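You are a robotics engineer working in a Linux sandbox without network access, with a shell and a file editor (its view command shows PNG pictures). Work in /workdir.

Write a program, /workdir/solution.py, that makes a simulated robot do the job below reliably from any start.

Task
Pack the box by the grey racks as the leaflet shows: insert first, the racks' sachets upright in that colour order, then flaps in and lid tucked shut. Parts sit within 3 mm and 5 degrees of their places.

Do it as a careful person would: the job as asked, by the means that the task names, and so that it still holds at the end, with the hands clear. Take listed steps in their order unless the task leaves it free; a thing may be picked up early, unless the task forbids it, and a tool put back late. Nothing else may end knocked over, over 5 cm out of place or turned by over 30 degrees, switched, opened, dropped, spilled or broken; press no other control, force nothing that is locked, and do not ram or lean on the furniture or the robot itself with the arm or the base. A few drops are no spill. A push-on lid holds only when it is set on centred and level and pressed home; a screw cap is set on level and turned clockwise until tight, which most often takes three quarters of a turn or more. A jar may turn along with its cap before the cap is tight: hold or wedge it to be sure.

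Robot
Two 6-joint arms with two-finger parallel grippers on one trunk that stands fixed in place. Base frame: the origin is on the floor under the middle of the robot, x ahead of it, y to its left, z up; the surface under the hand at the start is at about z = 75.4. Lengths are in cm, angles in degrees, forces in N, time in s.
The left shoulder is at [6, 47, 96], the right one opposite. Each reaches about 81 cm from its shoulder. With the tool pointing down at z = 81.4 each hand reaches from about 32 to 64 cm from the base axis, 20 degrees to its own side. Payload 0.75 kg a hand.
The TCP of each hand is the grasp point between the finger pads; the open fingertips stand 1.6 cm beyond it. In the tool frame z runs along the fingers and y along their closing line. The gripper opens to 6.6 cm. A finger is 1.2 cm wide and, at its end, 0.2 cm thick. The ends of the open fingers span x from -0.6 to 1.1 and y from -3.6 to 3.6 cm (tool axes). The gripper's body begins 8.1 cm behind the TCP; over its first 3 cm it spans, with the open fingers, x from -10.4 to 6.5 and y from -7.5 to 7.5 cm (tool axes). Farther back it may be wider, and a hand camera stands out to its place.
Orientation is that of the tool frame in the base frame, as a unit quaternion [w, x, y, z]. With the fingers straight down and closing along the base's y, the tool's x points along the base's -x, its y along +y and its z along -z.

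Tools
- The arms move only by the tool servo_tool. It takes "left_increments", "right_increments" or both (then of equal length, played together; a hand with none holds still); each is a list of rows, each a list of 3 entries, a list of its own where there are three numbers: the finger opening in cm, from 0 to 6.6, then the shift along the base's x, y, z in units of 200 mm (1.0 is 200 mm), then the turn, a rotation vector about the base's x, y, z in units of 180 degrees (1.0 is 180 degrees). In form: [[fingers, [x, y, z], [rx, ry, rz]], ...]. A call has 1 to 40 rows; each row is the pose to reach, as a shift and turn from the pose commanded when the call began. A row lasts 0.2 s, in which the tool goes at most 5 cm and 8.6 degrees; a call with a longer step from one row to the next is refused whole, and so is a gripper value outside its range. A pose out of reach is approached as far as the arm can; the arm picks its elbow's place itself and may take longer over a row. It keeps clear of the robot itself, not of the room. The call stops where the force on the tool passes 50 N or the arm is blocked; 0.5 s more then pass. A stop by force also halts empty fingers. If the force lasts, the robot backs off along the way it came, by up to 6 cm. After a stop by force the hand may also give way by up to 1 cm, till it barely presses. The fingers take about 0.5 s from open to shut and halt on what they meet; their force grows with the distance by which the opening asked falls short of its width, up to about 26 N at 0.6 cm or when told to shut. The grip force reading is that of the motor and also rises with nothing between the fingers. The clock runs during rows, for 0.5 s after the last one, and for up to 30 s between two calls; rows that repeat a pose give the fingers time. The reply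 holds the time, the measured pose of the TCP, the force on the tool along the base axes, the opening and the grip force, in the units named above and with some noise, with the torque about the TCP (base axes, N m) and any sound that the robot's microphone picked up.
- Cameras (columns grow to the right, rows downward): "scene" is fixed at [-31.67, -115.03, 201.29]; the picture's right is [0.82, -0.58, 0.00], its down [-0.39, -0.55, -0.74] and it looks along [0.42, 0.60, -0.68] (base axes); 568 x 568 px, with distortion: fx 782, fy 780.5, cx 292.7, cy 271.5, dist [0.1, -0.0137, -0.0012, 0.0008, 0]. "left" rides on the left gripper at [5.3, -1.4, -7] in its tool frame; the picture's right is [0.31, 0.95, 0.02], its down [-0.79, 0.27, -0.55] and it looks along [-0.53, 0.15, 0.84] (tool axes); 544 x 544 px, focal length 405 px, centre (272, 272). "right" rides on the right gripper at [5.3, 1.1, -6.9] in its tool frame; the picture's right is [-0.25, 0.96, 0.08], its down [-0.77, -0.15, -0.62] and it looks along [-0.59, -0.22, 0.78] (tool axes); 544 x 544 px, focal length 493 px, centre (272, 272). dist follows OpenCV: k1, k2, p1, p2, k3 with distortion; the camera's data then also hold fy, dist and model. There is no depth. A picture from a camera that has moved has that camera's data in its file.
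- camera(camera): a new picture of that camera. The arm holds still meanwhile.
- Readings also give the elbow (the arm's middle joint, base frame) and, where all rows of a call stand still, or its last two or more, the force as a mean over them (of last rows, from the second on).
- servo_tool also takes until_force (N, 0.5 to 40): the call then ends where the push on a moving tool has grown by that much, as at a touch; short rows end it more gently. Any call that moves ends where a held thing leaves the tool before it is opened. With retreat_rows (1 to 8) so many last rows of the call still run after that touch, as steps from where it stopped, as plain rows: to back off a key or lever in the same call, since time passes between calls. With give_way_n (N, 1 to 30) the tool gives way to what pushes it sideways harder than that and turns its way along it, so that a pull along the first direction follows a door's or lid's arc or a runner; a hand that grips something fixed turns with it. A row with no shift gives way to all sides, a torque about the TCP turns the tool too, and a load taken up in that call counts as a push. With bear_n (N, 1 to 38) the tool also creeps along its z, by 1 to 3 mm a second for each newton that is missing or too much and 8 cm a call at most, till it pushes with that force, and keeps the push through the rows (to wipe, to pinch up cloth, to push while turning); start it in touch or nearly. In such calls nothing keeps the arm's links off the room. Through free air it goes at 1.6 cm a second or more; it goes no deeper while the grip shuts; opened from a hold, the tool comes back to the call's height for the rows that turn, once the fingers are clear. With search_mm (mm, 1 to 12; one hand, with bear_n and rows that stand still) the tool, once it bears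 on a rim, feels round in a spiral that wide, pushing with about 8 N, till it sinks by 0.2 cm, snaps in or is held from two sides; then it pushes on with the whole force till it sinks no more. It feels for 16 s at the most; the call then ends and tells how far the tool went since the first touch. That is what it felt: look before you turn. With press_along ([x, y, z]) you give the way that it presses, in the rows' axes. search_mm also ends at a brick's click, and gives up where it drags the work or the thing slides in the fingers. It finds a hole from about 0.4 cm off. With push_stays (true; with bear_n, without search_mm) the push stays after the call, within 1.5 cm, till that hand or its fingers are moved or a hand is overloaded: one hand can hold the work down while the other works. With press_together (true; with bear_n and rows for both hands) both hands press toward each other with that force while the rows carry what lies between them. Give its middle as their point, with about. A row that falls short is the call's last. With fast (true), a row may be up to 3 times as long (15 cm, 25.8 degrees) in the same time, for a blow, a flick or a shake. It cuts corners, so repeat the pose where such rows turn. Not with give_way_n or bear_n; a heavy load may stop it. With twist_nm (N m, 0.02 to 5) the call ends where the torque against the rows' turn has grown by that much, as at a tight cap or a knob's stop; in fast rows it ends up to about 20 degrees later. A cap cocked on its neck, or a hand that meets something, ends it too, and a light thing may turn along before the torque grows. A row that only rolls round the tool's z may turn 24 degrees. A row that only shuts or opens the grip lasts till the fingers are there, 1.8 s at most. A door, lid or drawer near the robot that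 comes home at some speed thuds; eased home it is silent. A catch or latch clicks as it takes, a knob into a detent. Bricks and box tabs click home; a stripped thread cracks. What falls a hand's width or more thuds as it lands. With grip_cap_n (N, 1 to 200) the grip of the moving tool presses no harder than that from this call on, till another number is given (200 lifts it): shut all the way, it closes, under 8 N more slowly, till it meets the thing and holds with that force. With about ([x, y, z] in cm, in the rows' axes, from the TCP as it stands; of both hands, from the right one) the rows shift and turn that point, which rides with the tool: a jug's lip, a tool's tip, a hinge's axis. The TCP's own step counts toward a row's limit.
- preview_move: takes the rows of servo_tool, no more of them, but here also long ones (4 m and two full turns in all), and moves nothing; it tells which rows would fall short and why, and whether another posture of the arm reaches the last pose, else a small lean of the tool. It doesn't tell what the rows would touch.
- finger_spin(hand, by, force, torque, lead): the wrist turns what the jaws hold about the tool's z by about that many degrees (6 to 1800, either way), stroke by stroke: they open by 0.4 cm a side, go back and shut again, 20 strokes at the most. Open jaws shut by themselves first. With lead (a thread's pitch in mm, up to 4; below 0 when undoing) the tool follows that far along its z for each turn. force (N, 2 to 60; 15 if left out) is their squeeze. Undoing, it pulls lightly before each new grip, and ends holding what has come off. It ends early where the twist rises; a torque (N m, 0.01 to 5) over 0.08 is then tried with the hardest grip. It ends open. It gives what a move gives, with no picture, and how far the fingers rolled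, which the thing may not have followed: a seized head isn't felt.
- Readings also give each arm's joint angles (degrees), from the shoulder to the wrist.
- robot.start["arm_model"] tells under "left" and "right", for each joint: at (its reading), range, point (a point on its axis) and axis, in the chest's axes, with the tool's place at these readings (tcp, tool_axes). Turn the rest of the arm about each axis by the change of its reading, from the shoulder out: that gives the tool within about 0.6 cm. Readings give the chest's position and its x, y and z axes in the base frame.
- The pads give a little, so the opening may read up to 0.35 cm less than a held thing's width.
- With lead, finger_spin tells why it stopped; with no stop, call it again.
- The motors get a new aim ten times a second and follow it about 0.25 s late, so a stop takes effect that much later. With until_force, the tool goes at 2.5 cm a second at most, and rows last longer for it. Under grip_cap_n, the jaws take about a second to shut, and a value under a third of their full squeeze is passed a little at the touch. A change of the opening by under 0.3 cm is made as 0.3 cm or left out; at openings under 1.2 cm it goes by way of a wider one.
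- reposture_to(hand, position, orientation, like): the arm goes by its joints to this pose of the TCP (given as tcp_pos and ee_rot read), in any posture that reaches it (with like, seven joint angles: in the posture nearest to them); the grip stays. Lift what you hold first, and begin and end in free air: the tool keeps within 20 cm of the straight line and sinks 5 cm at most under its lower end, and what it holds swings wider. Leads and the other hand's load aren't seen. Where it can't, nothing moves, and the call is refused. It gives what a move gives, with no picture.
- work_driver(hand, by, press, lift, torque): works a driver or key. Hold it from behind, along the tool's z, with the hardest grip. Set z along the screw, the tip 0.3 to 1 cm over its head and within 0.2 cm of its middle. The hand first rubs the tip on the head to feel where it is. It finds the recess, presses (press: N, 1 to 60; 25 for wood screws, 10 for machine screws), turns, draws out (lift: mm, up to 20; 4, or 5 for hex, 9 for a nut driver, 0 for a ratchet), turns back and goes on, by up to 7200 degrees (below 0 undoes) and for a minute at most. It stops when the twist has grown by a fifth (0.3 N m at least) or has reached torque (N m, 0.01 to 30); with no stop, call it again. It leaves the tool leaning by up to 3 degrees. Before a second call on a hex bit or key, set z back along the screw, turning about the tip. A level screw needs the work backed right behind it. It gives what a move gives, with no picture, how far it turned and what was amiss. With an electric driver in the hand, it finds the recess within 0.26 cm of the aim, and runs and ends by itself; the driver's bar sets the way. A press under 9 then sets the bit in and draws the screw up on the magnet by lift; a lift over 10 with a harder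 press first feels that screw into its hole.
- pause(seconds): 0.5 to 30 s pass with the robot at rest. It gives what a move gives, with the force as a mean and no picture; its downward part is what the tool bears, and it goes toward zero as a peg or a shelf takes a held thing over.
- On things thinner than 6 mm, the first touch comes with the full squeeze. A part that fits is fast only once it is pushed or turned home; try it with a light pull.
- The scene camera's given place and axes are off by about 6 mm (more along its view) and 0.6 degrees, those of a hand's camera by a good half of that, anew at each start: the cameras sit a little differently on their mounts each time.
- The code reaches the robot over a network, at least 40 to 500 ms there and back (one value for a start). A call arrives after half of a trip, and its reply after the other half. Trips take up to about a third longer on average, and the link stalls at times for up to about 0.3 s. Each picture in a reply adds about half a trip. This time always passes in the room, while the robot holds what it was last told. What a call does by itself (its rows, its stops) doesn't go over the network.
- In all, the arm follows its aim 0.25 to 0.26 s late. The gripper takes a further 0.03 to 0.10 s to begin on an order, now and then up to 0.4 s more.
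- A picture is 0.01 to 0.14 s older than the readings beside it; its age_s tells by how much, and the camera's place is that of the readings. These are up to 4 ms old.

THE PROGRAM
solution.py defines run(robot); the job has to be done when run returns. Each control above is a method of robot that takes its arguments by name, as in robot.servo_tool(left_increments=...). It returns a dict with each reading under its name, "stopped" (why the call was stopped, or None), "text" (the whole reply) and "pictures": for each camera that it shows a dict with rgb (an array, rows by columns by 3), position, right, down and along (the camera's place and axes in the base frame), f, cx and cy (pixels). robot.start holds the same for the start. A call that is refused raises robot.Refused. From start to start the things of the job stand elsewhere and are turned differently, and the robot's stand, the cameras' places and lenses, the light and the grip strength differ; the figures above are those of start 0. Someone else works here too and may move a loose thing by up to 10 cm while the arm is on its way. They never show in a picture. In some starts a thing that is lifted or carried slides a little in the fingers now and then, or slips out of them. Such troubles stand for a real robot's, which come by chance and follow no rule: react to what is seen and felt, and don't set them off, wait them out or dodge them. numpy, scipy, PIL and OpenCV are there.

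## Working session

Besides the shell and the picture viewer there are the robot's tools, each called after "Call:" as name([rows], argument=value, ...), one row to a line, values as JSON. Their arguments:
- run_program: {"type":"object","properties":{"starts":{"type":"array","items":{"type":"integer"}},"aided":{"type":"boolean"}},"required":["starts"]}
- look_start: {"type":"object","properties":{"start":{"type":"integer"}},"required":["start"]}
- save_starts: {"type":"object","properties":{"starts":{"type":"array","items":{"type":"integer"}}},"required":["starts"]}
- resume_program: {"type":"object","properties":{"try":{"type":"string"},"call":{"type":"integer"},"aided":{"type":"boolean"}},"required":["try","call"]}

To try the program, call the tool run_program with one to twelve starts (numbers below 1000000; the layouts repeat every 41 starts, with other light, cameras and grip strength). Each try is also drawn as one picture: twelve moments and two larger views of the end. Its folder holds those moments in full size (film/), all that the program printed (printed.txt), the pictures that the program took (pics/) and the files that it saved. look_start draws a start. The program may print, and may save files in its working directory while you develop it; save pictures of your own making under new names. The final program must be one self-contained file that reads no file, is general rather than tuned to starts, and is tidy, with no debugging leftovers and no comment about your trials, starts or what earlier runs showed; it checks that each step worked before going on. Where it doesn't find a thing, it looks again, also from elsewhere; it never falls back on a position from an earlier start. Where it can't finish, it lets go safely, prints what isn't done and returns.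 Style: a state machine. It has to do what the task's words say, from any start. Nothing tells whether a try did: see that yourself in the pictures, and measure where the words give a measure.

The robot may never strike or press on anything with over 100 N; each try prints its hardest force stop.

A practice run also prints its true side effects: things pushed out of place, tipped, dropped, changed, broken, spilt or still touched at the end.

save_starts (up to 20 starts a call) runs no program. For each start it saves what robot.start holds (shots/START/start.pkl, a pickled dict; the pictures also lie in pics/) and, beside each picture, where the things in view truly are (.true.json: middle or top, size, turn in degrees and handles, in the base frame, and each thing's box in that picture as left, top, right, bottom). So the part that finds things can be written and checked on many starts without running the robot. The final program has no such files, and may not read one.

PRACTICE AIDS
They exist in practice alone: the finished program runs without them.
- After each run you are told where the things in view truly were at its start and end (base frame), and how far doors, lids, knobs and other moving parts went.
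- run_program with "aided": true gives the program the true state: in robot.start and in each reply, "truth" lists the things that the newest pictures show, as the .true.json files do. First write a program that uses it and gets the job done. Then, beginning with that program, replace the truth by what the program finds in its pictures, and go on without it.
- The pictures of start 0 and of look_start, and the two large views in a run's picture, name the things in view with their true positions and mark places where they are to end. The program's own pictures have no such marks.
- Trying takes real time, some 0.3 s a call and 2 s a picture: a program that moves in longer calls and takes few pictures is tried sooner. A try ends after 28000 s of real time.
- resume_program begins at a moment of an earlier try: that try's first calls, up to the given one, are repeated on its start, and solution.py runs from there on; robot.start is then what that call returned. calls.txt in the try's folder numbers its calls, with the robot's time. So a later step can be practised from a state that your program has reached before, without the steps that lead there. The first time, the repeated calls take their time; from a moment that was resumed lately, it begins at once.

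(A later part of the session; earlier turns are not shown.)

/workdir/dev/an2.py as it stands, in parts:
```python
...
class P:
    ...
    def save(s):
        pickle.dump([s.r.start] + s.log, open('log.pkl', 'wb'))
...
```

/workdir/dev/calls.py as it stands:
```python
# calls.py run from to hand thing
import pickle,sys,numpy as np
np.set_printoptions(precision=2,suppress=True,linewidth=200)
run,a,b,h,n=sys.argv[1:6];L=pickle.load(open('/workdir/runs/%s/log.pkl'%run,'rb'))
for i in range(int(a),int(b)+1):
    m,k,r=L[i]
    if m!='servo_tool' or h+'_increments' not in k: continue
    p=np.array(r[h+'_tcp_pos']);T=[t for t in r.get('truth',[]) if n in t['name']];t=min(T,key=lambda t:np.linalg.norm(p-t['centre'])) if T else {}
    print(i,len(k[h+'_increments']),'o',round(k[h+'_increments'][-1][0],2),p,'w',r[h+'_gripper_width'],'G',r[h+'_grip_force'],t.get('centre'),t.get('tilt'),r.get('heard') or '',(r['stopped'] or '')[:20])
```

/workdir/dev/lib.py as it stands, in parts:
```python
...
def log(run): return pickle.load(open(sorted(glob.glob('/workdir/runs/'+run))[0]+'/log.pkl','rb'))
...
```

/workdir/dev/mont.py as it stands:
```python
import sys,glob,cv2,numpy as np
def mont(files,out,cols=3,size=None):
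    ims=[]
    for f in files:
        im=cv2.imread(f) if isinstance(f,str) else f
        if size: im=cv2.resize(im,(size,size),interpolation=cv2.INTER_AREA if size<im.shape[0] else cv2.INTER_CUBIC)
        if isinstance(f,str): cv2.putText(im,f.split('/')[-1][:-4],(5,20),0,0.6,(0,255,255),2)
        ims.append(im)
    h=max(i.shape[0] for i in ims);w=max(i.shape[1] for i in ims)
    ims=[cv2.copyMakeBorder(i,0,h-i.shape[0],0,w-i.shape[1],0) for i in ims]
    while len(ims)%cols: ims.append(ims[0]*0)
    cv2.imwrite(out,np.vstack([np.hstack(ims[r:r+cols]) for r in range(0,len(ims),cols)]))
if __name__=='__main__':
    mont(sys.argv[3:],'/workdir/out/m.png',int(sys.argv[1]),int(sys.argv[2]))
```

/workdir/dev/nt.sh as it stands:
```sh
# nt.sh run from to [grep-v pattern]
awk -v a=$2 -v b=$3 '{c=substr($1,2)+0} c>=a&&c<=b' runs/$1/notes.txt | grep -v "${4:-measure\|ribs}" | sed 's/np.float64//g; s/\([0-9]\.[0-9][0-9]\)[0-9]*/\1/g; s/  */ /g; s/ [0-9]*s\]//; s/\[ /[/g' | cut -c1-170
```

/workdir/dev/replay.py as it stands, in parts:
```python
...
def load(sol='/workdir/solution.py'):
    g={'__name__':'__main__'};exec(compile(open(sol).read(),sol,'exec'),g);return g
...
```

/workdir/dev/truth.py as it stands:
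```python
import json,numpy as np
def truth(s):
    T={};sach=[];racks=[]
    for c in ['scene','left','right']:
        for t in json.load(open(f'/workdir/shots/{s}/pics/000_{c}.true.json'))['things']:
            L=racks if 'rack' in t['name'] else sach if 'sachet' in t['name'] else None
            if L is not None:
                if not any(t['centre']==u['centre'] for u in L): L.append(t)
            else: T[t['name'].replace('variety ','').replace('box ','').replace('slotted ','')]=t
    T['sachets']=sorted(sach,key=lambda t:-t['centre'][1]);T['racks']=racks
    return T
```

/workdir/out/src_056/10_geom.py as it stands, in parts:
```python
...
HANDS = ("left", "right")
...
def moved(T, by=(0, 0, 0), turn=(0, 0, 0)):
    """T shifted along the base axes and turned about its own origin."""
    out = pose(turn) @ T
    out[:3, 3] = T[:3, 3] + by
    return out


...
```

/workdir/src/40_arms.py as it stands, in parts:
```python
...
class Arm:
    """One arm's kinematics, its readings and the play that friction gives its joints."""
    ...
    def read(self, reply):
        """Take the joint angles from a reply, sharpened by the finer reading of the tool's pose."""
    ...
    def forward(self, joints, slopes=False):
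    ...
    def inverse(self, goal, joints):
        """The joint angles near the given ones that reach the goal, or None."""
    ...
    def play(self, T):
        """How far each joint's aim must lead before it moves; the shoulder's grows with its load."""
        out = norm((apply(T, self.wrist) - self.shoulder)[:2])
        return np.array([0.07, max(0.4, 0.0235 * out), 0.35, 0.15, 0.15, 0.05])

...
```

```bash
cd /workdir && python3 - <<'E'
import pickle,glob,collections
C=collections.defaultdict(list)
for f in sorted(glob.glob('/workdir/runs/0[0-4]*/log.pkl')):
    try: L=pickle.load(open(f,'rb'))
    except: continue
    for m,k,r in L:
        for h in ('left','right'):
            if h+'_increments' in k and h+'_gripper_width' in r:
                o=k[h+'_increments'][-1][0]
                if 0<o<.45 or (o==0 and k.get('grip_cap_n',9)!=9): C[f.split('/')[3],round(o,2),k.get('grip_cap_n')].append((r[h+'_gripper_width'],r[h+'_grip_force']))
for k,v in C.items(): print(k,v[:5])
E
sh dev/nt.sh 059_start77 70 112 "measure\|ribs\|  sachet\|rack\|settle" | head -30; python3 dev/calls.py 059_start77 80 105 left insert
```

```text
[70 held left 0.80 [-0.66 -0.05 0.11 -1.14 12.47 0.1 ]
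[71 held right 0.90 [0.19 -0.01 -0.01 0.15 -0.13 -0.28]
[71 CMP insert mine [-0.09 -0.07 9.03] true-mine [0.47 -0.07 0.06]
[83 WEDGED
[85 == check_insert
[85 TIGHT travel left 6.22
[87 search box 0.48
[87 TROUBLE the box can't be seen
[87 == recover
[92 search box 0.52
[94 search box 0.54
[96 search box 0.58
[98 search box 0.51
[100 search box 0.65
[102 search box 0.45
[102 TROUBLE the box can't be seen
[102 == recover
[107 search box 0.48
[109 search box 0.53
[111 search box 0.54
80 5 o 0.0 [45.16  1.91 79.04] w 5.75 G 7.5 [44.8, 1.2, 76.9] 1  
81 3 o 6.05 [45.3   1.75 78.98] w 5.77 G 0.0 [44.9, 1.0, 76.8] 1  
82 3 o 6.05 [45.02  2.11 79.05] w 5.77 G 0.0 [44.7, 1.4, 76.9] 2  
83 3 o 6.6 [45.04  2.2  79.1 ] w 5.77 G 0.0 [44.7, 1.5, 76.9] 2  
84 3 o 5.47 [45.    2.27 79.09] w 5.77 G 8.9 [44.6, 1.6, 76.9] 2  
85 4 o 5.47 [44.28  3.36 83.5 ] w 5.77 G 9.1 [44.0, 2.9, 81.4] 7  
86 21 o 6.6 [36.68  1.31 91.14] w 5.8 G 0.1 [35.6, 0.6, 89.2] 30  
88 2 o 6.6 [36.68  1.31 91.14] w 5.8 G 0.1 [35.6, 0.6, 89.2] 30  
91 4 o 6.6 [35.41  1.48 97.76] w 5.82 G 0.1 [34.3, 0.9, 95.8] 32  
93 6 o 6.6 [ 31.27   2.02 102.88] w 5.82 G 0.1 [30.1, 1.4, 100.9] 32  
95 6 o 6.6 [ 34.52   9.72 105.48] w 5.82 G 0.1 [33.2, 9.2, 103.6] 43  
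97 9 o 6.6 [24.99 -5.71 96.  ] w 5.85 G 0.0 [24.2, -6.5, 93.9] 12  
99 6 o 6.6 [ 23.3    1.65 103.29] w 5.85 G 0.1 [22.0, 0.9, 101.3] 32  
101 8 o 6.6 [35.52  2.2  99.68] w 5.85 G 0.0 [34.7, 1.5, 97.7] 23  
103 2 o 6.6 [35.52  2.19 99.68] w 5.85 G 0.1 [34.7, 1.5, 97.7] 23  Traceback (most recent call last):
  File "<stdin>", line 6, in <module>
ValueError: too many values to unpack (expected 3)
```

```bash
cd /workdir && sh dev/nt.sh 059_start77 56 84 "ribs\|  sachet\|rack" | head -40; python3 dev/calls.py 059_start77 59 80 left insert; python3 - <<'E'
import pickle,glob,collections
C=collections.defaultdict(list)
for f in sorted(glob.glob('/workdir/runs/0[0-4]*/log.pkl')):
    try: L=pickle.load(open(f,'rb'))
    except: continue
    for e in L:
        if len(e)!=3: break
        m,k,r=e
        for h in ('left','right'):
            if h+'_increments' in k and h+'_gripper_width' in r:
                o=k[h+'_increments'][-1][0]
                if 0<o<.45 or (o==0 and k.get('grip_cap_n',9)!=9): C[f.split('/')[3],round(o,2),k.get('grip_cap_n')].append((r[h+'_gripper_width'],r[h+'_grip_force']))
for k,v in C.items(): print(k,v[:5])
E
```

```text
[56 measure insert left 0.88 476 [0.06 0.09 -0.04 0.21 0.06 0.19] -> [57.57 21.44 5.69] z 74.58 k 1.02
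[58 settle l 0 [-0. 0.06 -0.01]
[59 settle l 0 [0.05 0.03 0. ]
[60 width 5.75 5.74 pitch 25
[61 == set_insert
[63 measure box right 0.91 364 [-0.06 -0. 0.04 0.16 0.13 0.18] -> [45.7 1.12 5.38] z 74.56 k 1.02
[65 settle l 0 [-0.13 0.08 -0.22]
[66 held left 0.81 [0.07 0.03 -0. -0.04 -0.1 0.11]
[66 measure box left 0.83 68 [0.15 0.04 -0.04 0.12 0.32 -0.07] -> [45.81 1.1 5.34] z 74.54 k 1.02
[67 held right 0.88 [0.22 0.01 -0.07 0.29 -0.24 -0.07]
[67 measure box right 0.89 209 [-0. -0.02 0.01 -0.04 0.09 -0.07] -> [45.81 1.1 5.34] z 74.57 k 1.02
[67 CMP insert mine [-0.03 0.12 10.7 ] true-mine [0.04 0.08 -0. ]
[68 settle l 0 [-0.2 0.33 -2.25]
[69 settle l 1 [0.06 0.01 -0.22]
[70 held left 0.80 [-0.66 -0.05 0.11 -1.14 12.47 0.1 ]
[70 measure box left 0.65 40 [0.01 -0.01 0.02 0.06 -0.05 -0.02] -> [45.81 1.09 5.33] z 74.56 k 1.02
[71 held right 0.90 [0.19 -0.01 -0.01 0.15 -0.13 -0.28]
[71 measure box right 0.61 209 [-0.1 0.13 0.02 -0.47 -0.86 0.18] -> [45.74 1.09 5.21] z 74.55 k 1.02
[71 CMP insert mine [-0.09 -0.07 9.03] true-mine [0.47 -0.07 0.06]
[73 settle l 0 [-0.03 0.26 0.01]
[74 settle l 1 [-0.06 -0.14 -0.13]
[75 settle l 2 [-0.12 0.17 0.12]
[76 settle l 3 [-0.04 -0.03 -0.01]
[78 settle l 0 [0.03 -0.39 0.24]
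[79 settle l 1 [-0.25 -0.15 0.28]
[80 settle l 2 [0. -0.36 0.26]
[83 WEDGED
59 2 o 6.09 [56.9  22.43 77.97] w 6.08 G 0.1 [56.7, 21.8, 75.8] 0  
60 3 o 0.0 [56.91 22.43 77.95] w 5.75 G 8.2 [56.7, 21.9, 75.8] 0  
61 9 o 0.0 [57.12 22.21 88.22] w 5.75 G 8.3 [57.0, 21.7, 86.1] 0  
64 19 o 0.0 [45.45  2.28 89.06] w 5.75 G 7.8 [45.2, 1.6, 86.8] 1  
65 2 o 0.0 [45.22  2.28 87.46] w 5.75 G 9.0 [44.9, 1.6, 85.1] 0  
68 3 o 0.0 [45.05  2.5  83.77] w 5.77 G 8.5 [44.5, 1.8, 81.4] 13  
69 8 o 0.0 [45.33  2.2  85.77] w 5.75 G 8.1 [44.8, 1.5, 83.5] 13  
72 4 o 0.0 [45.32  2.28 87.14] w 5.75 G 8.9 [45.1, 1.6, 84.8] 0  
73 3 o 0.0 [45.14  2.51 85.49] w 5.75 G 8.4 [44.9, 1.8, 83.1] 1  
74 5 o 0.0 [45.15  2.12 85.34] w 5.75 G 8.3 [44.9, 1.5, 83.0] 0  
75 5 o 0.0 [45.06  2.42 85.6 ] w 5.75 G 8.4 [44.9, 1.7, 83.2] 0  
76 5 o 0.0 [45.16  2.24 85.47] w 5.75 G 8.9 [45.0, 1.5, 83.1] 0  
77 7 o 0.0 [45.98  1.55 84.29] w 5.77 G 8.8 [45.8, 0.8, 82.2] 3  
78 7 o 0.0 [45.19  1.88 79.02] w 5.75 G 8.0 [44.8, 1.1, 76.9] 2  
79 5 o 0.0 [44.9   2.09 79.08] w 5.75 G 8.6 [44.5, 1.4, 76.9] 1  
80 5 o 0.0 [45.16  1.91 79.04] w 5.75 G 7.5 [44.8, 1.2, 76.9] 1  
('042_start10', 0.25, None) [(0.35, 0.1), (0.19, 0.0)]
('043_start0', 0.2, 200) [(0.29, 4.7)]
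('043_start0', 0.2, None) [(0.1, 0.1)]
('043_start10', 0.2, 200) [(0.3, 1.2)]
('043_start10', 0.2, None) [(0.11, 27.7)]
('047_start59', 0.0, 5) [(2.89, 4.3)]
('048_start41', 0.0, 5) [(4.54, 3.8), (4.85, 2.5), (4.67, 3.7)]
('048_start45', 0.0, 5) [(4.1, 4.0), (4.22, 4.5)]
('048_start46', 0.0, 5) [(4.01, 3.5), (3.74, 5.1)]
('048_start49', 0.0, 5) [(3.96, 3.9), (4.53, 3.5), (4.8, 3.1)]
('048_start74', 0.0, 5) [(3.64, 3.6)]
('048_start75', 0.0, 5) [(3.16, 4.8), (2.36, 6.1)]
('049_start41', 0.0, 4) [(2.6, 3.2)]
```

```bash
cd /workdir && cat > dev/an41.py <<'E'
exec(open('/workdir/dev/lib.py').read())
run,h,a,b=sys.argv[1:5];L=log(run);arm=Arm(L[0][2],h);cmd=arm.forward(arm.joints);q=arm.joints
for i,(m,k,r) in enumerate(L[:int(b)+1]):
    if m!='servo_tool' or h+'_increments' not in k: continue
    rows=k[h+'_increments'];b0=arm.joints;arm.read(r)
    if i<=int(a): cmd=arm.forward(arm.joints);q=arm.joints;continue
    Q=[arm.inverse(moved(cmd,20*np.array(w[1]),180*np.array(w[2])),q) for w in rows];cmd=moved(cmd,20*np.array(rows[-1][1]),180*np.array(rows[-1][2]))
    print(i,'went',(arm.joints-b0)[:3],'at',arm.joints[:3].round(),'cmd j1',np.array([x[1]-q[1] for x in Q])[-8:],'j2',np.array([x[2]-q[2] for x in Q])[-3:],'rel lead',(Q[-1]-arm.joints)[:3],'F',r[h+'_wrist_force']);q=Q[-1]
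E
python3 dev/an41.py 059_start77 left 59 83 | sed 's/  */ /g'
```

```text
60 went [-0. 0.05 -0.03] at [31. 45. 78.] cmd j1 [0. 0. 0.] j2 [0. 0. 0.] rel lead [ 0. -0.05 0.03] F [-0.4, 0.0, 6.9]
61 went [-0.03 -9. -4.99] at [31. 36. 73.] cmd j1 [ -3.76 -5.26 -6.66 -7.98 -9.21 -10.34 -11.37 -11.37] j2 [-4.73 -5.93 -5.93] rel lead [ 0.03 -2.41 -0.91] F [-1.9, 1.3, -7.5]
64 went [ 24.9 12.92 -25.06] at [56. 49. 48.] cmd j1 [17.71 17.71 17.71 12.46 11.9 13.34 14.82 14.82] j2 [-26.14 -23.59 -23.59] rel lead [ 0.09 -0.5 0.56] F [-2.2, 2.9, 2.9]
65 went [ 0. -0.14 3.26] at [56. 49. 52.] cmd j1 [-0.05 -0.1 ] j2 [1.44 2.8 ] rel lead [-0.15 -0.47 0.11] F [3.6, -7.1, 3.8]
68 went [-0.21 2.98 1.14] at [56. 52. 53.] cmd j1 [2.74 3.24 3.77] j2 [-0.19 0.2 0.53] rel lead [-0.16 0.32 -0.49] F [3.2, -5.7, 5.8]
69 went [-0.02 -1.49 -0.89] at [56. 51. 52.] cmd j1 [-2.44 -3.08 -3.64 -4.22 -4.77 -5.29 -2.58 -2.22] j2 [-2.41 -0.56 0.13] rel lead [-0.14 -0.41 0.53] F [2.3, -5.0, 5.1]
72 went [ 3.6 -3.93 9.41] at [60. 47. 61.] cmd j1 [-2.41 -3.96 -5.17 -6.1 ] j2 [3.09 6.13 8.81] rel lead [ 0.24 -2.58 -0.07] F [12.7, -21.6, -3.3]
73 went [0.23 1.11 1.38] at [60. 48. 63.] cmd j1 [2.39 3.09 3.83] j2 [0.31 0.72 1.06] rel lead [ 0.29 0.14 -0.39] F [1.1, -4.6, 4.1]
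74 went [ 0.17 0.72 -1.08] at [60. 48. 62.] cmd j1 [-2.34 -2.74 -3.11 -0.27 0.25] j2 [-2.37 -0.87 -0.45] rel lead [ 0.14 -0.33 0.23] F [-5.2, 7.3, 3.1]
75 went [-0.03 -0.81 1.09] at [60. 48. 63.] cmd j1 [-2.34 -2.94 -3.51 -0.67 -0.16] j2 [-1.85 -0.32 0.11] rel lead [-0.05 0.33 -0.75] F [1.7, -3.3, 4.4]
76 went [-0.01 0.56 -0.8 ] at [60. 48. 62.] cmd j1 [-2.34 -2.69 -3.01 -0.18 0.34] j2 [-2.46 -0.96 -0.54] rel lead [-0.12 0.11 -0.49] F [1.5, -3.6, 4.8]
77 went [-0.05 1.29 1.05] at [60. 49. 63.] cmd j1 [0.58 1.18 1.85 2.56 3.12 3.69 4.28] j2 [1.78 1.92 2.03] rel lead [0.1 3.1 0.49] F [-0.9, -1.5, 25.0]
78 went [ 0.06 5.22 -0.67] at [60. 55. 62.] cmd j1 [0.73 1.47 2.24 3.03 3.84 4.67 5.48] j2 [-0.16 -0.28 -1.16] rel lead [ 0.1 3.36 -0. ] F [-11.1, 20.0, 27.5]
79 went [ 0.3 -0.6 1.3] at [60. 54. 64.] cmd j1 [-2.78 -3.5 -4.21 -0.57 0.25] j2 [1.71 1.11 0.98] rel lead [-0.1 4.22 -0.32] F [-12.3, 19.5, 31.8]
80 went [-0.16 0.47 -0.85] at [60. 55. 63.] cmd j1 [-2.92 -3.53 -4.14 -0.46 0.36] j2 [-0.19 -0.89 -1.07] rel lead [-0.24 4.11 -0.54] F [-10.3, 17.4, 29.7]
81 went [-0.04 0.44 -0.74] at [60. 55. 62.] cmd j1 [0. 0. 0.] j2 [0. 0. 0.] rel lead [-0.2 3.67 0.2 ] F [-2.4, 1.8, 26.5]
82 went [-0.05 -0.52 0.58] at [60. 54. 63.] cmd j1 [-2.41 -3.11 -3.81] j2 [0.45 0.61 0.75] rel lead [-0.16 0.38 0.37] F [8.7, -16.3, 6.6]
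83 went [-0.04 -0.1 0.11] at [60. 54. 63.] cmd j1 [0. 0. 0.] j2 [0. 0. 0.] rel lead [-0.12 0.48 0.26] F [7.6, -13.8, 9.2]
```

```bash
cd /workdir && cat > dev/an42.py <<'E'
exec(open('/workdir/dev/lib.py').read())
ALL=[]
for run in sys.argv[1:]:
  L=log(run)
  for h in HANDS:
    arm=Arm(L[0][2],h);R=[];tau0=None
    for i,(m,k,r) in enumerate(L):
        if m!='servo_tool' or 'refused' in r: continue
        q0=arm.joints;arm.read(r);T,J=arm.forward(arm.joints,True)
        tau=-(J[:3].T@r[h+'_wrist_force']*57.3/100+J[3:].T@r[h+'_moment'])
        if h+'_increments' in k and tau0 is not None and not r['stopped']:
            w=k[h+'_increments'][-1];Q=arm.inverse(moved(arm.forward(q0),20*np.array(w[1]),180*np.array(w[2])),q0)
            if Q is not None: R.append(np.r_[Q-arm.joints,tau-tau0,tau,arm.joints-q0,arm.play(T),arm.joints[2]])
        tau0=tau
    R=np.array(R);s=np.abs(R[:,18:24]).max(1)<6;A=R[s];K=[(A[:,j]@A[:,6+j])/(A[:,j]@A[:,j]) for j in range(6)]
    print(run,h[0],s.sum(),'K',np.array(K),'res(deg)',np.array([np.std(A[:,j]-A[:,6+j]/K[j]) for j in range(6)]),'raw',A[:,:6].std(0));ALL.append(R)
np.save('/workdir/out/tau.npy',np.vstack(ALL))
E
python3 dev/an42.py 059_start96 059_start138 059_start95 | sed 's/  */ /g'
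```

```text
059_start96 l 102 K [ 2.44 1.56 2.94 -0.2 -1.16 0. ] res(deg) [ 0.42 1.37 1. 1.84 1.8 24.44] raw [0.14 1.08 0.65 0.28 0.42 0.34]
059_start96 r 111 K [ 1.93 1.87 3.45 0.09 -0.58 0.02] res(deg) [0.31 0.76 0.59 3.17 2.1 2.44] raw [0.14 1.05 0.46 0.43 0.39 0.49]
059_start138 l 109 K [-1.09 1.48 0.9 0.2 1.08 -0.01] res(deg) [1.43 1.85 5.07 2.54 2.92 4.72] raw [0.16 1.28 0.77 0.32 0.5 0.4 ]
059_start138 r 81 K [ 1.62 2.24 2.78 -0.18 -0.35 0. ] res(deg) [ 0.37 0.56 0.77 1.52 3.55 51.81] raw [0.18 0.79 0.54 0.37 0.37 0.41]
059_start95 l 76 K [ 2.18 2.05 4.15 -0.03 0.6 -0.01] res(deg) [0.28 0.75 0.59 8.8 2.68 9.77] raw [0.14 1.04 0.4 0.37 0.31 0.41]
059_start95 r 89 K [ 0.15 1.35 2.31 0.2 -1.61 0.01] res(deg) [9.31 1.64 1.5 2.26 1.54 4.37] raw [0.13 1.14 0.69 0.34 0.39 0.46]
```

```bash
cd /workdir && sed -i "s/'F',r\[h+'_wrist_force'\])/'Fz',r[h+'_wrist_force'][2],'tau',(lambda J:-(J[:3].T@r[h+'_wrist_force']*.573+J[3:].T@r[h+'_moment']))(arm.forward(arm.joints,True)[1])[:3])/; s/'cmd j1',np.array(\[x\[1\]-q\[1\] for x in Q\])\[-8:\],'j2',np.array(\[x\[2\]-q\[2\] for x in Q\])\[-3:\],//" dev/an41.py; python3 dev/an41.py 059_start77 left 59 83 | sed 's/  */ /g'; python3 - <<'E'
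import numpy as np
np.set_printoptions(precision=2,suppress=True,linewidth=200)
R=np.load('/workdir/out/tau.npy');s=np.abs(R[:,18:24]).max(1)<6;A=R[s]
for j in (1,2):
    for lo,hi in ((-9,-3),(-3,-2),(-2,-1),(-1,-.5),(-.5,-.15),(-.15,.15),(.15,.5),(.5,1),(1,2),(2,3),(3,9)):
        t=A[(A[:,j]>lo)&(A[:,j]<=hi)];len(t) and print(j,lo,hi,len(t),t[:,j].mean().round(2),'dtau',t[:,6+j].mean().round(2),t[:,6+j].std().round(2))
E
```

```text
60 went [-0. 0.05 -0.03] at [31. 45. 78.] rel lead [ 0. -0.05 0.03] Fz 6.9 tau [0.03 3.59 1.77]
61 went [-0.03 -9. -4.99] at [31. 36. 73.] rel lead [ 0.03 -2.41 -0.91] Fz -7.5 tau [ 0.08 -4.1 -2.89]
64 went [ 24.9 12.92 -25.06] at [56. 49. 48.] rel lead [ 0.09 -0.5 0.56] Fz 2.9 tau [0.2 1.38 0.06]
65 went [ 0. -0.14 3.26] at [56. 49. 52.] rel lead [-0.15 -0.47 0.11] Fz 3.8 tau [-1.11 2.61 2.8 ]
68 went [-0.21 2.98 1.14] at [56. 52. 53.] rel lead [-0.16 0.32 -0.49] Fz 5.8 tau [-0.65 4. 3.31]
69 went [-0.02 -1.49 -0.89] at [56. 51. 52.] rel lead [-0.14 -0.41 0.53] Fz 5.1 tau [-0.82 3.34 2.75]
72 went [ 3.6 -3.93 9.41] at [60. 47. 61.] rel lead [ 0.24 -2.58 -0.07] Fz -3.3 tau [-2.61 0.01 4.94]
73 went [0.23 1.11 1.38] at [60. 48. 63.] rel lead [ 0.29 0.14 -0.39] Fz 4.1 tau [-1.14 2.63 2.27]
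74 went [ 0.17 0.72 -1.08] at [60. 48. 62.] rel lead [ 0.14 -0.33 0.23] Fz 3.1 tau [ 0.39 1.01 -1.18]
75 went [-0.03 -0.81 1.09] at [60. 48. 63.] rel lead [-0.05 0.33 -0.75] Fz 4.4 tau [-0.3 2.67 2.11]
76 went [-0.01 0.56 -0.8 ] at [60. 48. 62.] rel lead [-0.12 0.11 -0.49] Fz 4.8 tau [-0.52 2.97 2.3 ]
77 went [-0.05 1.29 1.05] at [60. 49. 63.] rel lead [0.1 3.1 0.49] Fz 25.0 tau [-0.75 14.68 8.13]
78 went [ 0.06 5.22 -0.67] at [60. 55. 62.] rel lead [ 0.1 3.36 -0. ] Fz 27.5 tau [ 2.51 12.46 1.93]
79 went [ 0.3 -0.6 1.3] at [60. 54. 64.] rel lead [-0.1 4.22 -0.32] Fz 31.8 tau [ 1.91 15.12 3.34]
80 went [-0.16 0.47 -0.85] at [60. 55. 63.] rel lead [-0.24 4.11 -0.54] Fz 29.7 tau [ 1.96 14.67 3.85]
81 went [-0.04 0.44 -0.74] at [60. 55. 62.] rel lead [-0.2 3.67 0.2 ] Fz 26.5 tau [-0.38 15.67 7.91]
82 went [-0.05 -0.52 0.58] at [60. 54. 63.] rel lead [-0.16 0.38 0.37] Fz 6.6 tau [-2.52 7.6 8.08]
83 went [-0.04 -0.1 0.11] at [60. 54. 63.] rel lead [-0.12 0.48 0.26] Fz 9.2 tau [-2.2 8.74 8.16]
1 -9 -3 8 -3.26 dtau -4.01 4.45
1 -3 -2 62 -2.46 dtau -4.57 3.27
1 -2 -1 17 -1.7 dtau -3.76 2.27
1 -1 -0.5 22 -0.75 dtau -0.75 2.0
1 -0.5 -0.15 96 -0.27 dtau -0.69 1.91
1 -0.15 0.15 255 -0.0 dtau 0.04 1.31
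1 0.15 0.5 75 0.27 dtau 1.11 1.87
1 0.5 1 12 0.56 dtau 0.24 2.44
1 1 2 4 1.49 dtau 0.42 1.42
1 2 3 6 2.66 dtau 4.05 1.82
1 3 9 11 3.32 dtau 4.52 2.18
2 -3 -2 2 -2.4 dtau 3.53 4.13
2 -2 -1 23 -1.37 dtau -2.3 2.92
2 -1 -0.5 79 -0.7 dtau -2.45 3.37
2 -0.5 -0.15 88 -0.3 dtau -0.87 2.89
2 -0.15 0.15 203 -0.01 dtau -0.17 2.37
2 0.15 0.5 84 0.3 dtau 0.18 3.01
2 0.5 1 59 0.75 dtau 2.61 3.23
2 1 2 29 1.33 dtau 3.45 5.86
2 2 3 1 2.84 dtau -6.28 0.0
```

```bash
cd /workdir && ls && wc -l src/*.py && cat dev/ed.py && cat src/40_arms.py
```

```text
dev
out
pics
runs
shots
solution.py
src
start0
    98 src/10_geom.py
   169 src/20_shapes.py
   333 src/30_vision.py
   323 src/40_arms.py
   226 src/50_plan.py
   312 src/60_scene.py
   647 src/70_job.py
  2108 total
def sub(f,a,b):
    f=_f(f);s=open(f).read();assert s.count(a)==1,(f,a,s.count(a));open(f,'w').write(s.replace(a,b))
def cut(f,a,z,b):
    f=_f(f);s=open(f).read();assert s.count(a)==1,(f,a,s.count(a));i=s.index(a);j=s.index(z,i) if z else len(s);open(f,'w').write(s[:i]+b+s[j:])
def _f(f):
    import glob;return glob.glob('/workdir/src/%d_*.py'%f)[0] if isinstance(f,int) else '/workdir/'+f

# ---------------------------------------------------------------- the robot

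class Trouble(Exception):
    """A step did not work."""


class Arm:
    """One arm's kinematics, its readings and the play that friction gives its joints."""

    JOINTS, WRIST_BEND = [0, 1, 3, 4, 5, 6], 4

    def __init__(self, start, hand):
        model = start["arm_model"][hand]
        chest = pose(Rotation.from_matrix(np.transpose(start["chest axes"])).as_rotvec(degrees=True),
                     start["chest position"])
        self.hand = hand
        self.home = np.array(model["at"])[self.JOINTS]
        self.range = np.array(model["range"])[self.JOINTS]
        self.points = apply(chest, model["point"])[self.JOINTS]
        self.axes = unit(np.array(model["axis"])[self.JOINTS] @ chest[:3, :3].T)
        self.tool = chest @ pose(Rotation.from_matrix(np.transpose(model["tool_axes"])).as_rotvec(degrees=True),
                                 model["tcp"])
        self.shoulder, elbow, wrist = self.points[[1, 2, 4]]
        self.span = norm(elbow - self.shoulder) + norm(wrist - elbow)
        self.wrist = apply(inv(self.tool), wrist)
        self.lead = np.zeros(6)
        self.opening = float(np.clip(start[hand + "_gripper_width"], 0, 6.6))
        self.mount = None
        self.read(start)

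    def read(self, reply):
        """Take the joint angles from a reply, sharpened by the finer reading of the tool's pose."""
        joints = np.array(reply[self.hand + "_joint angles"])[self.JOINTS]
        T, J = self.forward(joints, slopes=True)
        weights = np.array([50, 50, 50, 8, 8, 8])
        A = np.vstack([J * weights[:, None], 20 * np.eye(6)])
        b = np.r_[np.concatenate(gap(T, read_pose(reply, self.hand))) * weights, np.zeros(6)]
        self.joints = joints + np.linalg.lstsq(A, b, rcond=None)[0]
        self.width = reply[self.hand + "_gripper_width"]
        self.squeezes = reply[self.hand + "_grip_force"] > 2 and self.width > 0.03
        self.reading = read_pose(reply, self.hand)

    def forward(self, joints, slopes=False):
        T, axes, points = np.eye(4), [], []
        for axis, point, angle in zip(self.axes, self.points, joints - self.home):
            axes.append(T[:3, :3] @ axis)
            points.append(apply(T, point))
            link = pose(axis * angle)
            link[:3, 3] = point - link[:3, :3] @ point
            T = T @ link
        T = T @ self.tool
        if not slopes:
            return T
        return T, np.hstack([np.radians(np.cross(axes, T[:3, 3] - points)), axes]).T

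    def inverse(self, goal, joints):
        """The joint angles near the given ones that reach the goal, or None."""
        weights = np.array([1, 1, 1, 0.3, 0.3, 0.3])
        for _ in range(40):
            T, J = self.forward(joints, slopes=True)
            error, J = np.concatenate(gap(T, goal)) * weights, J * weights[:, None]
            if norm(error) < 0.003:
                return joints
            step = np.linalg.solve(J.T @ J + 1e-5 * np.eye(6), J.T @ error)
            joints = np.clip(joints + step * min(1, 15 / np.abs(step).max()), self.range[:, 0] + 3, self.range[:, 1] - 3)
        return None

    def slack_in_reach(self, T):
        """How much farther the wrist could be from the shoulder."""
        return self.span - norm(apply(T, self.wrist) - self.shoulder)

    def play(self, T):
        """How far each joint's aim must lead before it moves; the shoulder's grows with its load."""
        out = norm((apply(T, self.wrist) - self.shoulder)[:2])
        return np.array([0.07, max(0.4, 0.0235 * out), 0.35, 0.15, 0.15, 0.05])

    def aims(self, path):
        """Aims that lead each joint through the path of joint angles in spite of its play and its lag."""
        at, lead, step, aims = self.joints, self.lead, np.zeros(6), []
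        for joints in path:
            if ((np.abs(step) > 2) & (step * (joints - at) < 0)).any():
                aims += [at + lead] * 2
            step = joints - at
            goes = (np.abs(step) > 0.08) | (step * lead > 1e-4)
            lead = np.where(goes, np.sign(step) * self.play(self.forward(joints)), lead)
            if not aims and np.abs(lead - self.lead).max() > 0.5:
                aims.append(at + lead)
            at = np.where(goes, joints, at)
            aims.append(at + lead)
        return aims, lead


class World:
    """A Kalman filter over the arms' errors, the table's height, the scale and the things' places."""

    WOBBLE = np.array([0.07, 0.07, 0.05, 0.2, 0.2, 0.2])
    THINGS = ("box", "insert")

    def __init__(self, arms):
        self.arms = arms
        priors = {"table": ([75.2], [1.0]), "scale": ([1.0], [0.025])}
        for hand in HANDS:
            priors[hand, "joints"] = np.zeros(6), [0.6, 1.0, 1.2, 1.5, 2.5, 3.5]
            priors[hand, "base"] = np.zeros(3), [0.3, 0.3, 0.3]
            priors[hand, "wobble"] = np.zeros(6), self.WOBBLE
        for name in self.THINGS:
            priors[name] = np.zeros(3), [1, 1, 1]
        ends = np.cumsum([len(mean) for mean, _ in priors.values()])
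        self.part = {key: slice(end - len(priors[key][0]), end) for key, end in zip(priors, ends)}
        self.x = np.concatenate([mean for mean, _ in priors.values()])
        self.P = spread(*np.concatenate([sigma for _, sigma in priors.values()]))

    @property
    def scale(self):
        return self.x[self.part["scale"]][0]

    @property
    def table(self):
        return self.x[self.part["table"]][0]

    def thing(self, name, x=None):
        x = self.x if x is None else x
        px, py, yaw = x[self.part[name]]
        return pose((0, 0, yaw), (px, py, x[self.part["table"]][0]))

    def hand(self, hand, joints=None, x=None):
        """The true pose of a hand's tool."""
        x, arm = self.x if x is None else x, self.arms[hand]
        T = arm.forward((arm.joints if joints is None else joints) + x[self.part[hand, "joints"]])
        wobble = x[self.part[hand, "wobble"]]
        return moved(T, x[self.part[hand, "base"]] + wobble[:3], wobble[3:])

    def joints_for(self, hand, T, near):
        """The joint readings at which a hand is truly at T, or None."""
        offsets, base, wobble = (self.x[self.part[hand, key]] for key in ("joints", "base", "wobble"))
        joints = self.arms[hand].inverse(moved(T, -base - wobble[:3], -wobble[3:]), near + offsets)
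        return None if joints is None else joints - offsets

    def camera(self, picture, x=None):
        return self.hand(picture.hand, picture.joints, x) @ self.arms[picture.hand].mount

    def view(self, picture, T, x=None):
        """The pose T in a picture's camera axes, in nominal lengths."""
        x = self.x if x is None else x
        seen = inv(self.camera(picture, x)) @ T
        seen[:3, 3] /= x[self.part["scale"]][0]
        return seen

    def unview(self, picture, seen):
        T = seen.copy()
        T[:3, 3] *= self.scale
        return self.camera(picture) @ T

    def fade(self, key, keep, sigmas):
        part = self.part[key]
        self.P[part, :] *= keep
        self.P[:, part] *= keep
        self.P[part, part] += spread(*sigmas)

    def hand_went(self, hand, distance):
        keep = np.exp(-distance / 25)
        self.x[self.part[hand, "wobble"]] *= keep
        self.fade((hand, "wobble"), keep, self.WOBBLE * np.sqrt(1 - keep ** 2))

    def put(self, name, T, doubt):
        """Take a thing to be about at T, whatever was known of it."""
        self.x[self.part[name]] = T[0, 3], T[1, 3], yaw_of(T)
        self.fade(name, 0, (doubt, doubt, 5 * doubt))

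    def loosen(self, name, doubt):
        self.fade(name, 1, (doubt, doubt, 5 * doubt))

    def expect(self, name, picture):
        """A thing's expected pose in a picture, its slopes by the state and its covariance."""
        expected = self.view(picture, self.thing(name))
        A = np.zeros((6, len(self.x)))
        for key in ("table", "scale", name, *((picture.hand, k) for k in ("joints", "base", "wobble"))):
            for i in range(len(self.x))[self.part[key]]:
                x = self.x.copy()
                x[i] += 1e-3
                A[:, i] = difference(expected, self.view(picture, self.thing(name, x), x)) / 1e-3
        return expected, A, A @ self.P @ A.T + spread(0.03, 0.03, 0.04, 0.2, 0.2, 0.1)

    def measure(self, name, picture, shape, least=0.6, widths=(8, 5, 3, 2, 1.2), start=None):
        """Fit a thing in a picture and learn from it if the fit is good. Gives the fit, or None."""
        expected, A, cov = self.expect(name, picture)
        fit = fit_shape(picture, shape, expected, cov, widths, start)
        if fit.support < least or fit.change @ np.linalg.solve(cov, fit.change) > 60:
            return None
        gain = self.P @ A.T @ np.linalg.inv(cov)
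        self.x += gain @ fit.change
        self.P -= gain @ (cov - fit.cov) @ gain.T
        self.P = (self.P + self.P.T) / 2
        return fit


class Rig:
    """Moves the hands to true poses and takes their pictures."""

    def __init__(self, robot):
        self.robot = robot
        self.arms = {hand: Arm(robot.start, hand) for hand in HANDS}
        self.world = World(self.arms)

    def look(self, hand):
        arm = self.arms[hand]
        raw = self.robot.camera(camera=hand)["pictures"][hand]
        picture = Picture(raw, hand, arm.joints)
        if arm.mount is None:
            axes = Rotation.from_matrix(np.column_stack([raw["right"], raw["down"], raw["along"]]))
            given = inv(arm.reading) @ pose(axes.as_rotvec(degrees=True), raw["position"])
            arm.mount = camera_on_hand(picture, given, arm.width)
            if arm.mount is None:
                raise Trouble(f"the {hand} camera doesn't show its fingers")
        for piece in FINGER_PIECES:
            for corners in both_sides([np.add(piece, [0, arm.width / 2, 0])]):
                picture.cover(apply(inv(arm.mount), corners))
        return picture

    def path(self, hand, poses, speed):
        """Joint angles, one set a row, along straight lines through the poses; None if out of reach."""
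        here, joints, path = self.world.hand(hand), self.arms[hand].joints, []
        for goal in poses:
            by, turn = gap(here, goal)
            rows = int(np.ceil(max(norm(by) / (0.2 * speed), norm(turn) / min(7.0, 0.6 * speed + 1), 1e-6)))
            for part in np.arange(1, rows + 1) / rows:
                joints = self.world.joints_for(hand, moved(here, part * by, part * turn), joints)
                if joints is None:
                    return None
                path.append(joints)
            here = goal
        return path

    def go(self, hand, *poses, **how):
        return self.go_both({hand: poses}, **how)

    def go_both(self, routes, speed=16.0, opening=None, rest=1, touching=False, **options):
        """Take each hand through its poses. Gives the reason if the robot stopped early."""
        aimed, leads, before = {}, {}, {}
        for hand, poses in routes.items():
            arm, path = self.arms[hand], self.path(hand, poses, speed)
            if path is None:
                raise Trouble(f"a place is out of the {hand} hand's reach")
            aims, leads[hand] = arm.aims(path)
            aimed[hand] = self.within_row_limits(arm, [arm.joints + arm.lead] + aims)
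            before[hand] = arm.joints
            arm.opening = arm.opening if opening is None else float(opening)
        length = max(len(aims) for aims in aimed.values()) + rest
        stopped = None
        for first in range(0, length - 1, 40):
            rows = {}
            for hand, aims in aimed.items():
                arm = self.arms[hand]
                base, *goals = [arm.forward(aims[min(i, len(aims) - 1)]) for i in range(first, min(first + 41, length))]
                rows[hand + "_increments"] = [[arm.opening, (by / 20).tolist(), (turn / 180).tolist()]
                                              for by, turn in (gap(base, goal) for goal in goals)]
            reply = self.robot.servo_tool(**rows, **options)
            for arm in self.arms.values():
                arm.read(reply)
            stopped = reply["stopped"] or ("a row fell short" if "hand out of reach" in reply["text"] else None)
            if stopped:
                break
        for hand, aims in aimed.items():
            arm = self.arms[hand]
            behind, play = aims[-1] - arm.joints, arm.play(arm.reading)
            went = arm.joints - before[hand]
            if stopped:
                arm.lead = np.zeros(6)
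            elif touching:
                arm.lead = behind
            else:
                far, slid = np.ptp(aims, axis=0) > 2 * play + 0.5, np.abs(went) > 0.12
                arm.lead = np.select([far, slid], [leads[hand], np.sign(went) * play], behind).clip(-play, play)
            self.world.hand_went(hand, np.abs(went).max())
        return stopped

    @staticmethod
    def within_row_limits(arm, aims):
        out = aims[:1]
        for a, b in zip(aims, aims[1:]):
            by, turn = gap(arm.forward(a), arm.forward(b))
            out += list(np.linspace(a, b, int(max(norm(by) / 4.6, norm(turn) / 8.0, np.abs(b - a).max() / 15)) + 2)[1:])
        return out

    def move(self, hand, *poses, **how):
        stopped = self.go(hand, *poses, **how)
        if stopped:
            raise Trouble(f"the {hand} hand was stopped: {stopped}")

    def bend_wrist(self, hand):
        """Bend a wrist that is straight or bent backward the usual way, lest the next path turn it over."""
        arm = self.arms[hand]
        if arm.joints[Arm.WRIST_BEND] < 4:
            like = np.r_[arm.joints[:3], 0, 12, wrap(arm.joints[3] + arm.joints[5])]
            turn = np.roll(Rotation.from_matrix(arm.forward(like)[:3, :3]).as_quat(), 1)
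            arm.read(self.robot.reposture_to(hand=hand, position=(arm.reading[:3, 3] + (0, 0, 3)).tolist(),
                                             orientation=turn.tolist(), like=np.insert(like, 2, 0).tolist()))
            arm.lead = np.zeros(6)
            note('  BENT', hand, like, arm.joints)  #D

    def lift(self, hand, height, **how):
        self.move(hand, moved(self.world.hand(hand), (0, 0, height)), **how)

    def settle(self, hand, goal, within, hop=1.4):
        """Come down on the goal, and again from above until the hand is there: short steps are followed poorly.

        Part of each miss is chance, so only part of it is made up for. Gives the last miss."""
        aim = goal
        for hops in range(7):
            self.move(hand, *[moved(aim, (0, 0, hop))] * (hops > 0), aim, speed=4.5, rest=0)
            by, _ = gap(goal, self.world.hand(hand))
            aim, miss = moved(goal, 0.35 * by.clip(-0.5, 0.5) * (1, 1, hops > 0)), apply(rot_z(-yaw_of(goal)), by)
            note('  settle', hand[0], hops, miss)  #D
            if (np.abs(miss) < np.multiply(within, 1 + 0.12 * hops)).all():
                break
        return miss

    def grip(self, hand, opening, **options):
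        """Work the fingers with the arm at rest. Gives the opening that they reach."""
        self.go(hand, opening=opening, rest=3, touching=True, **options)
        return self.arms[hand].width
```

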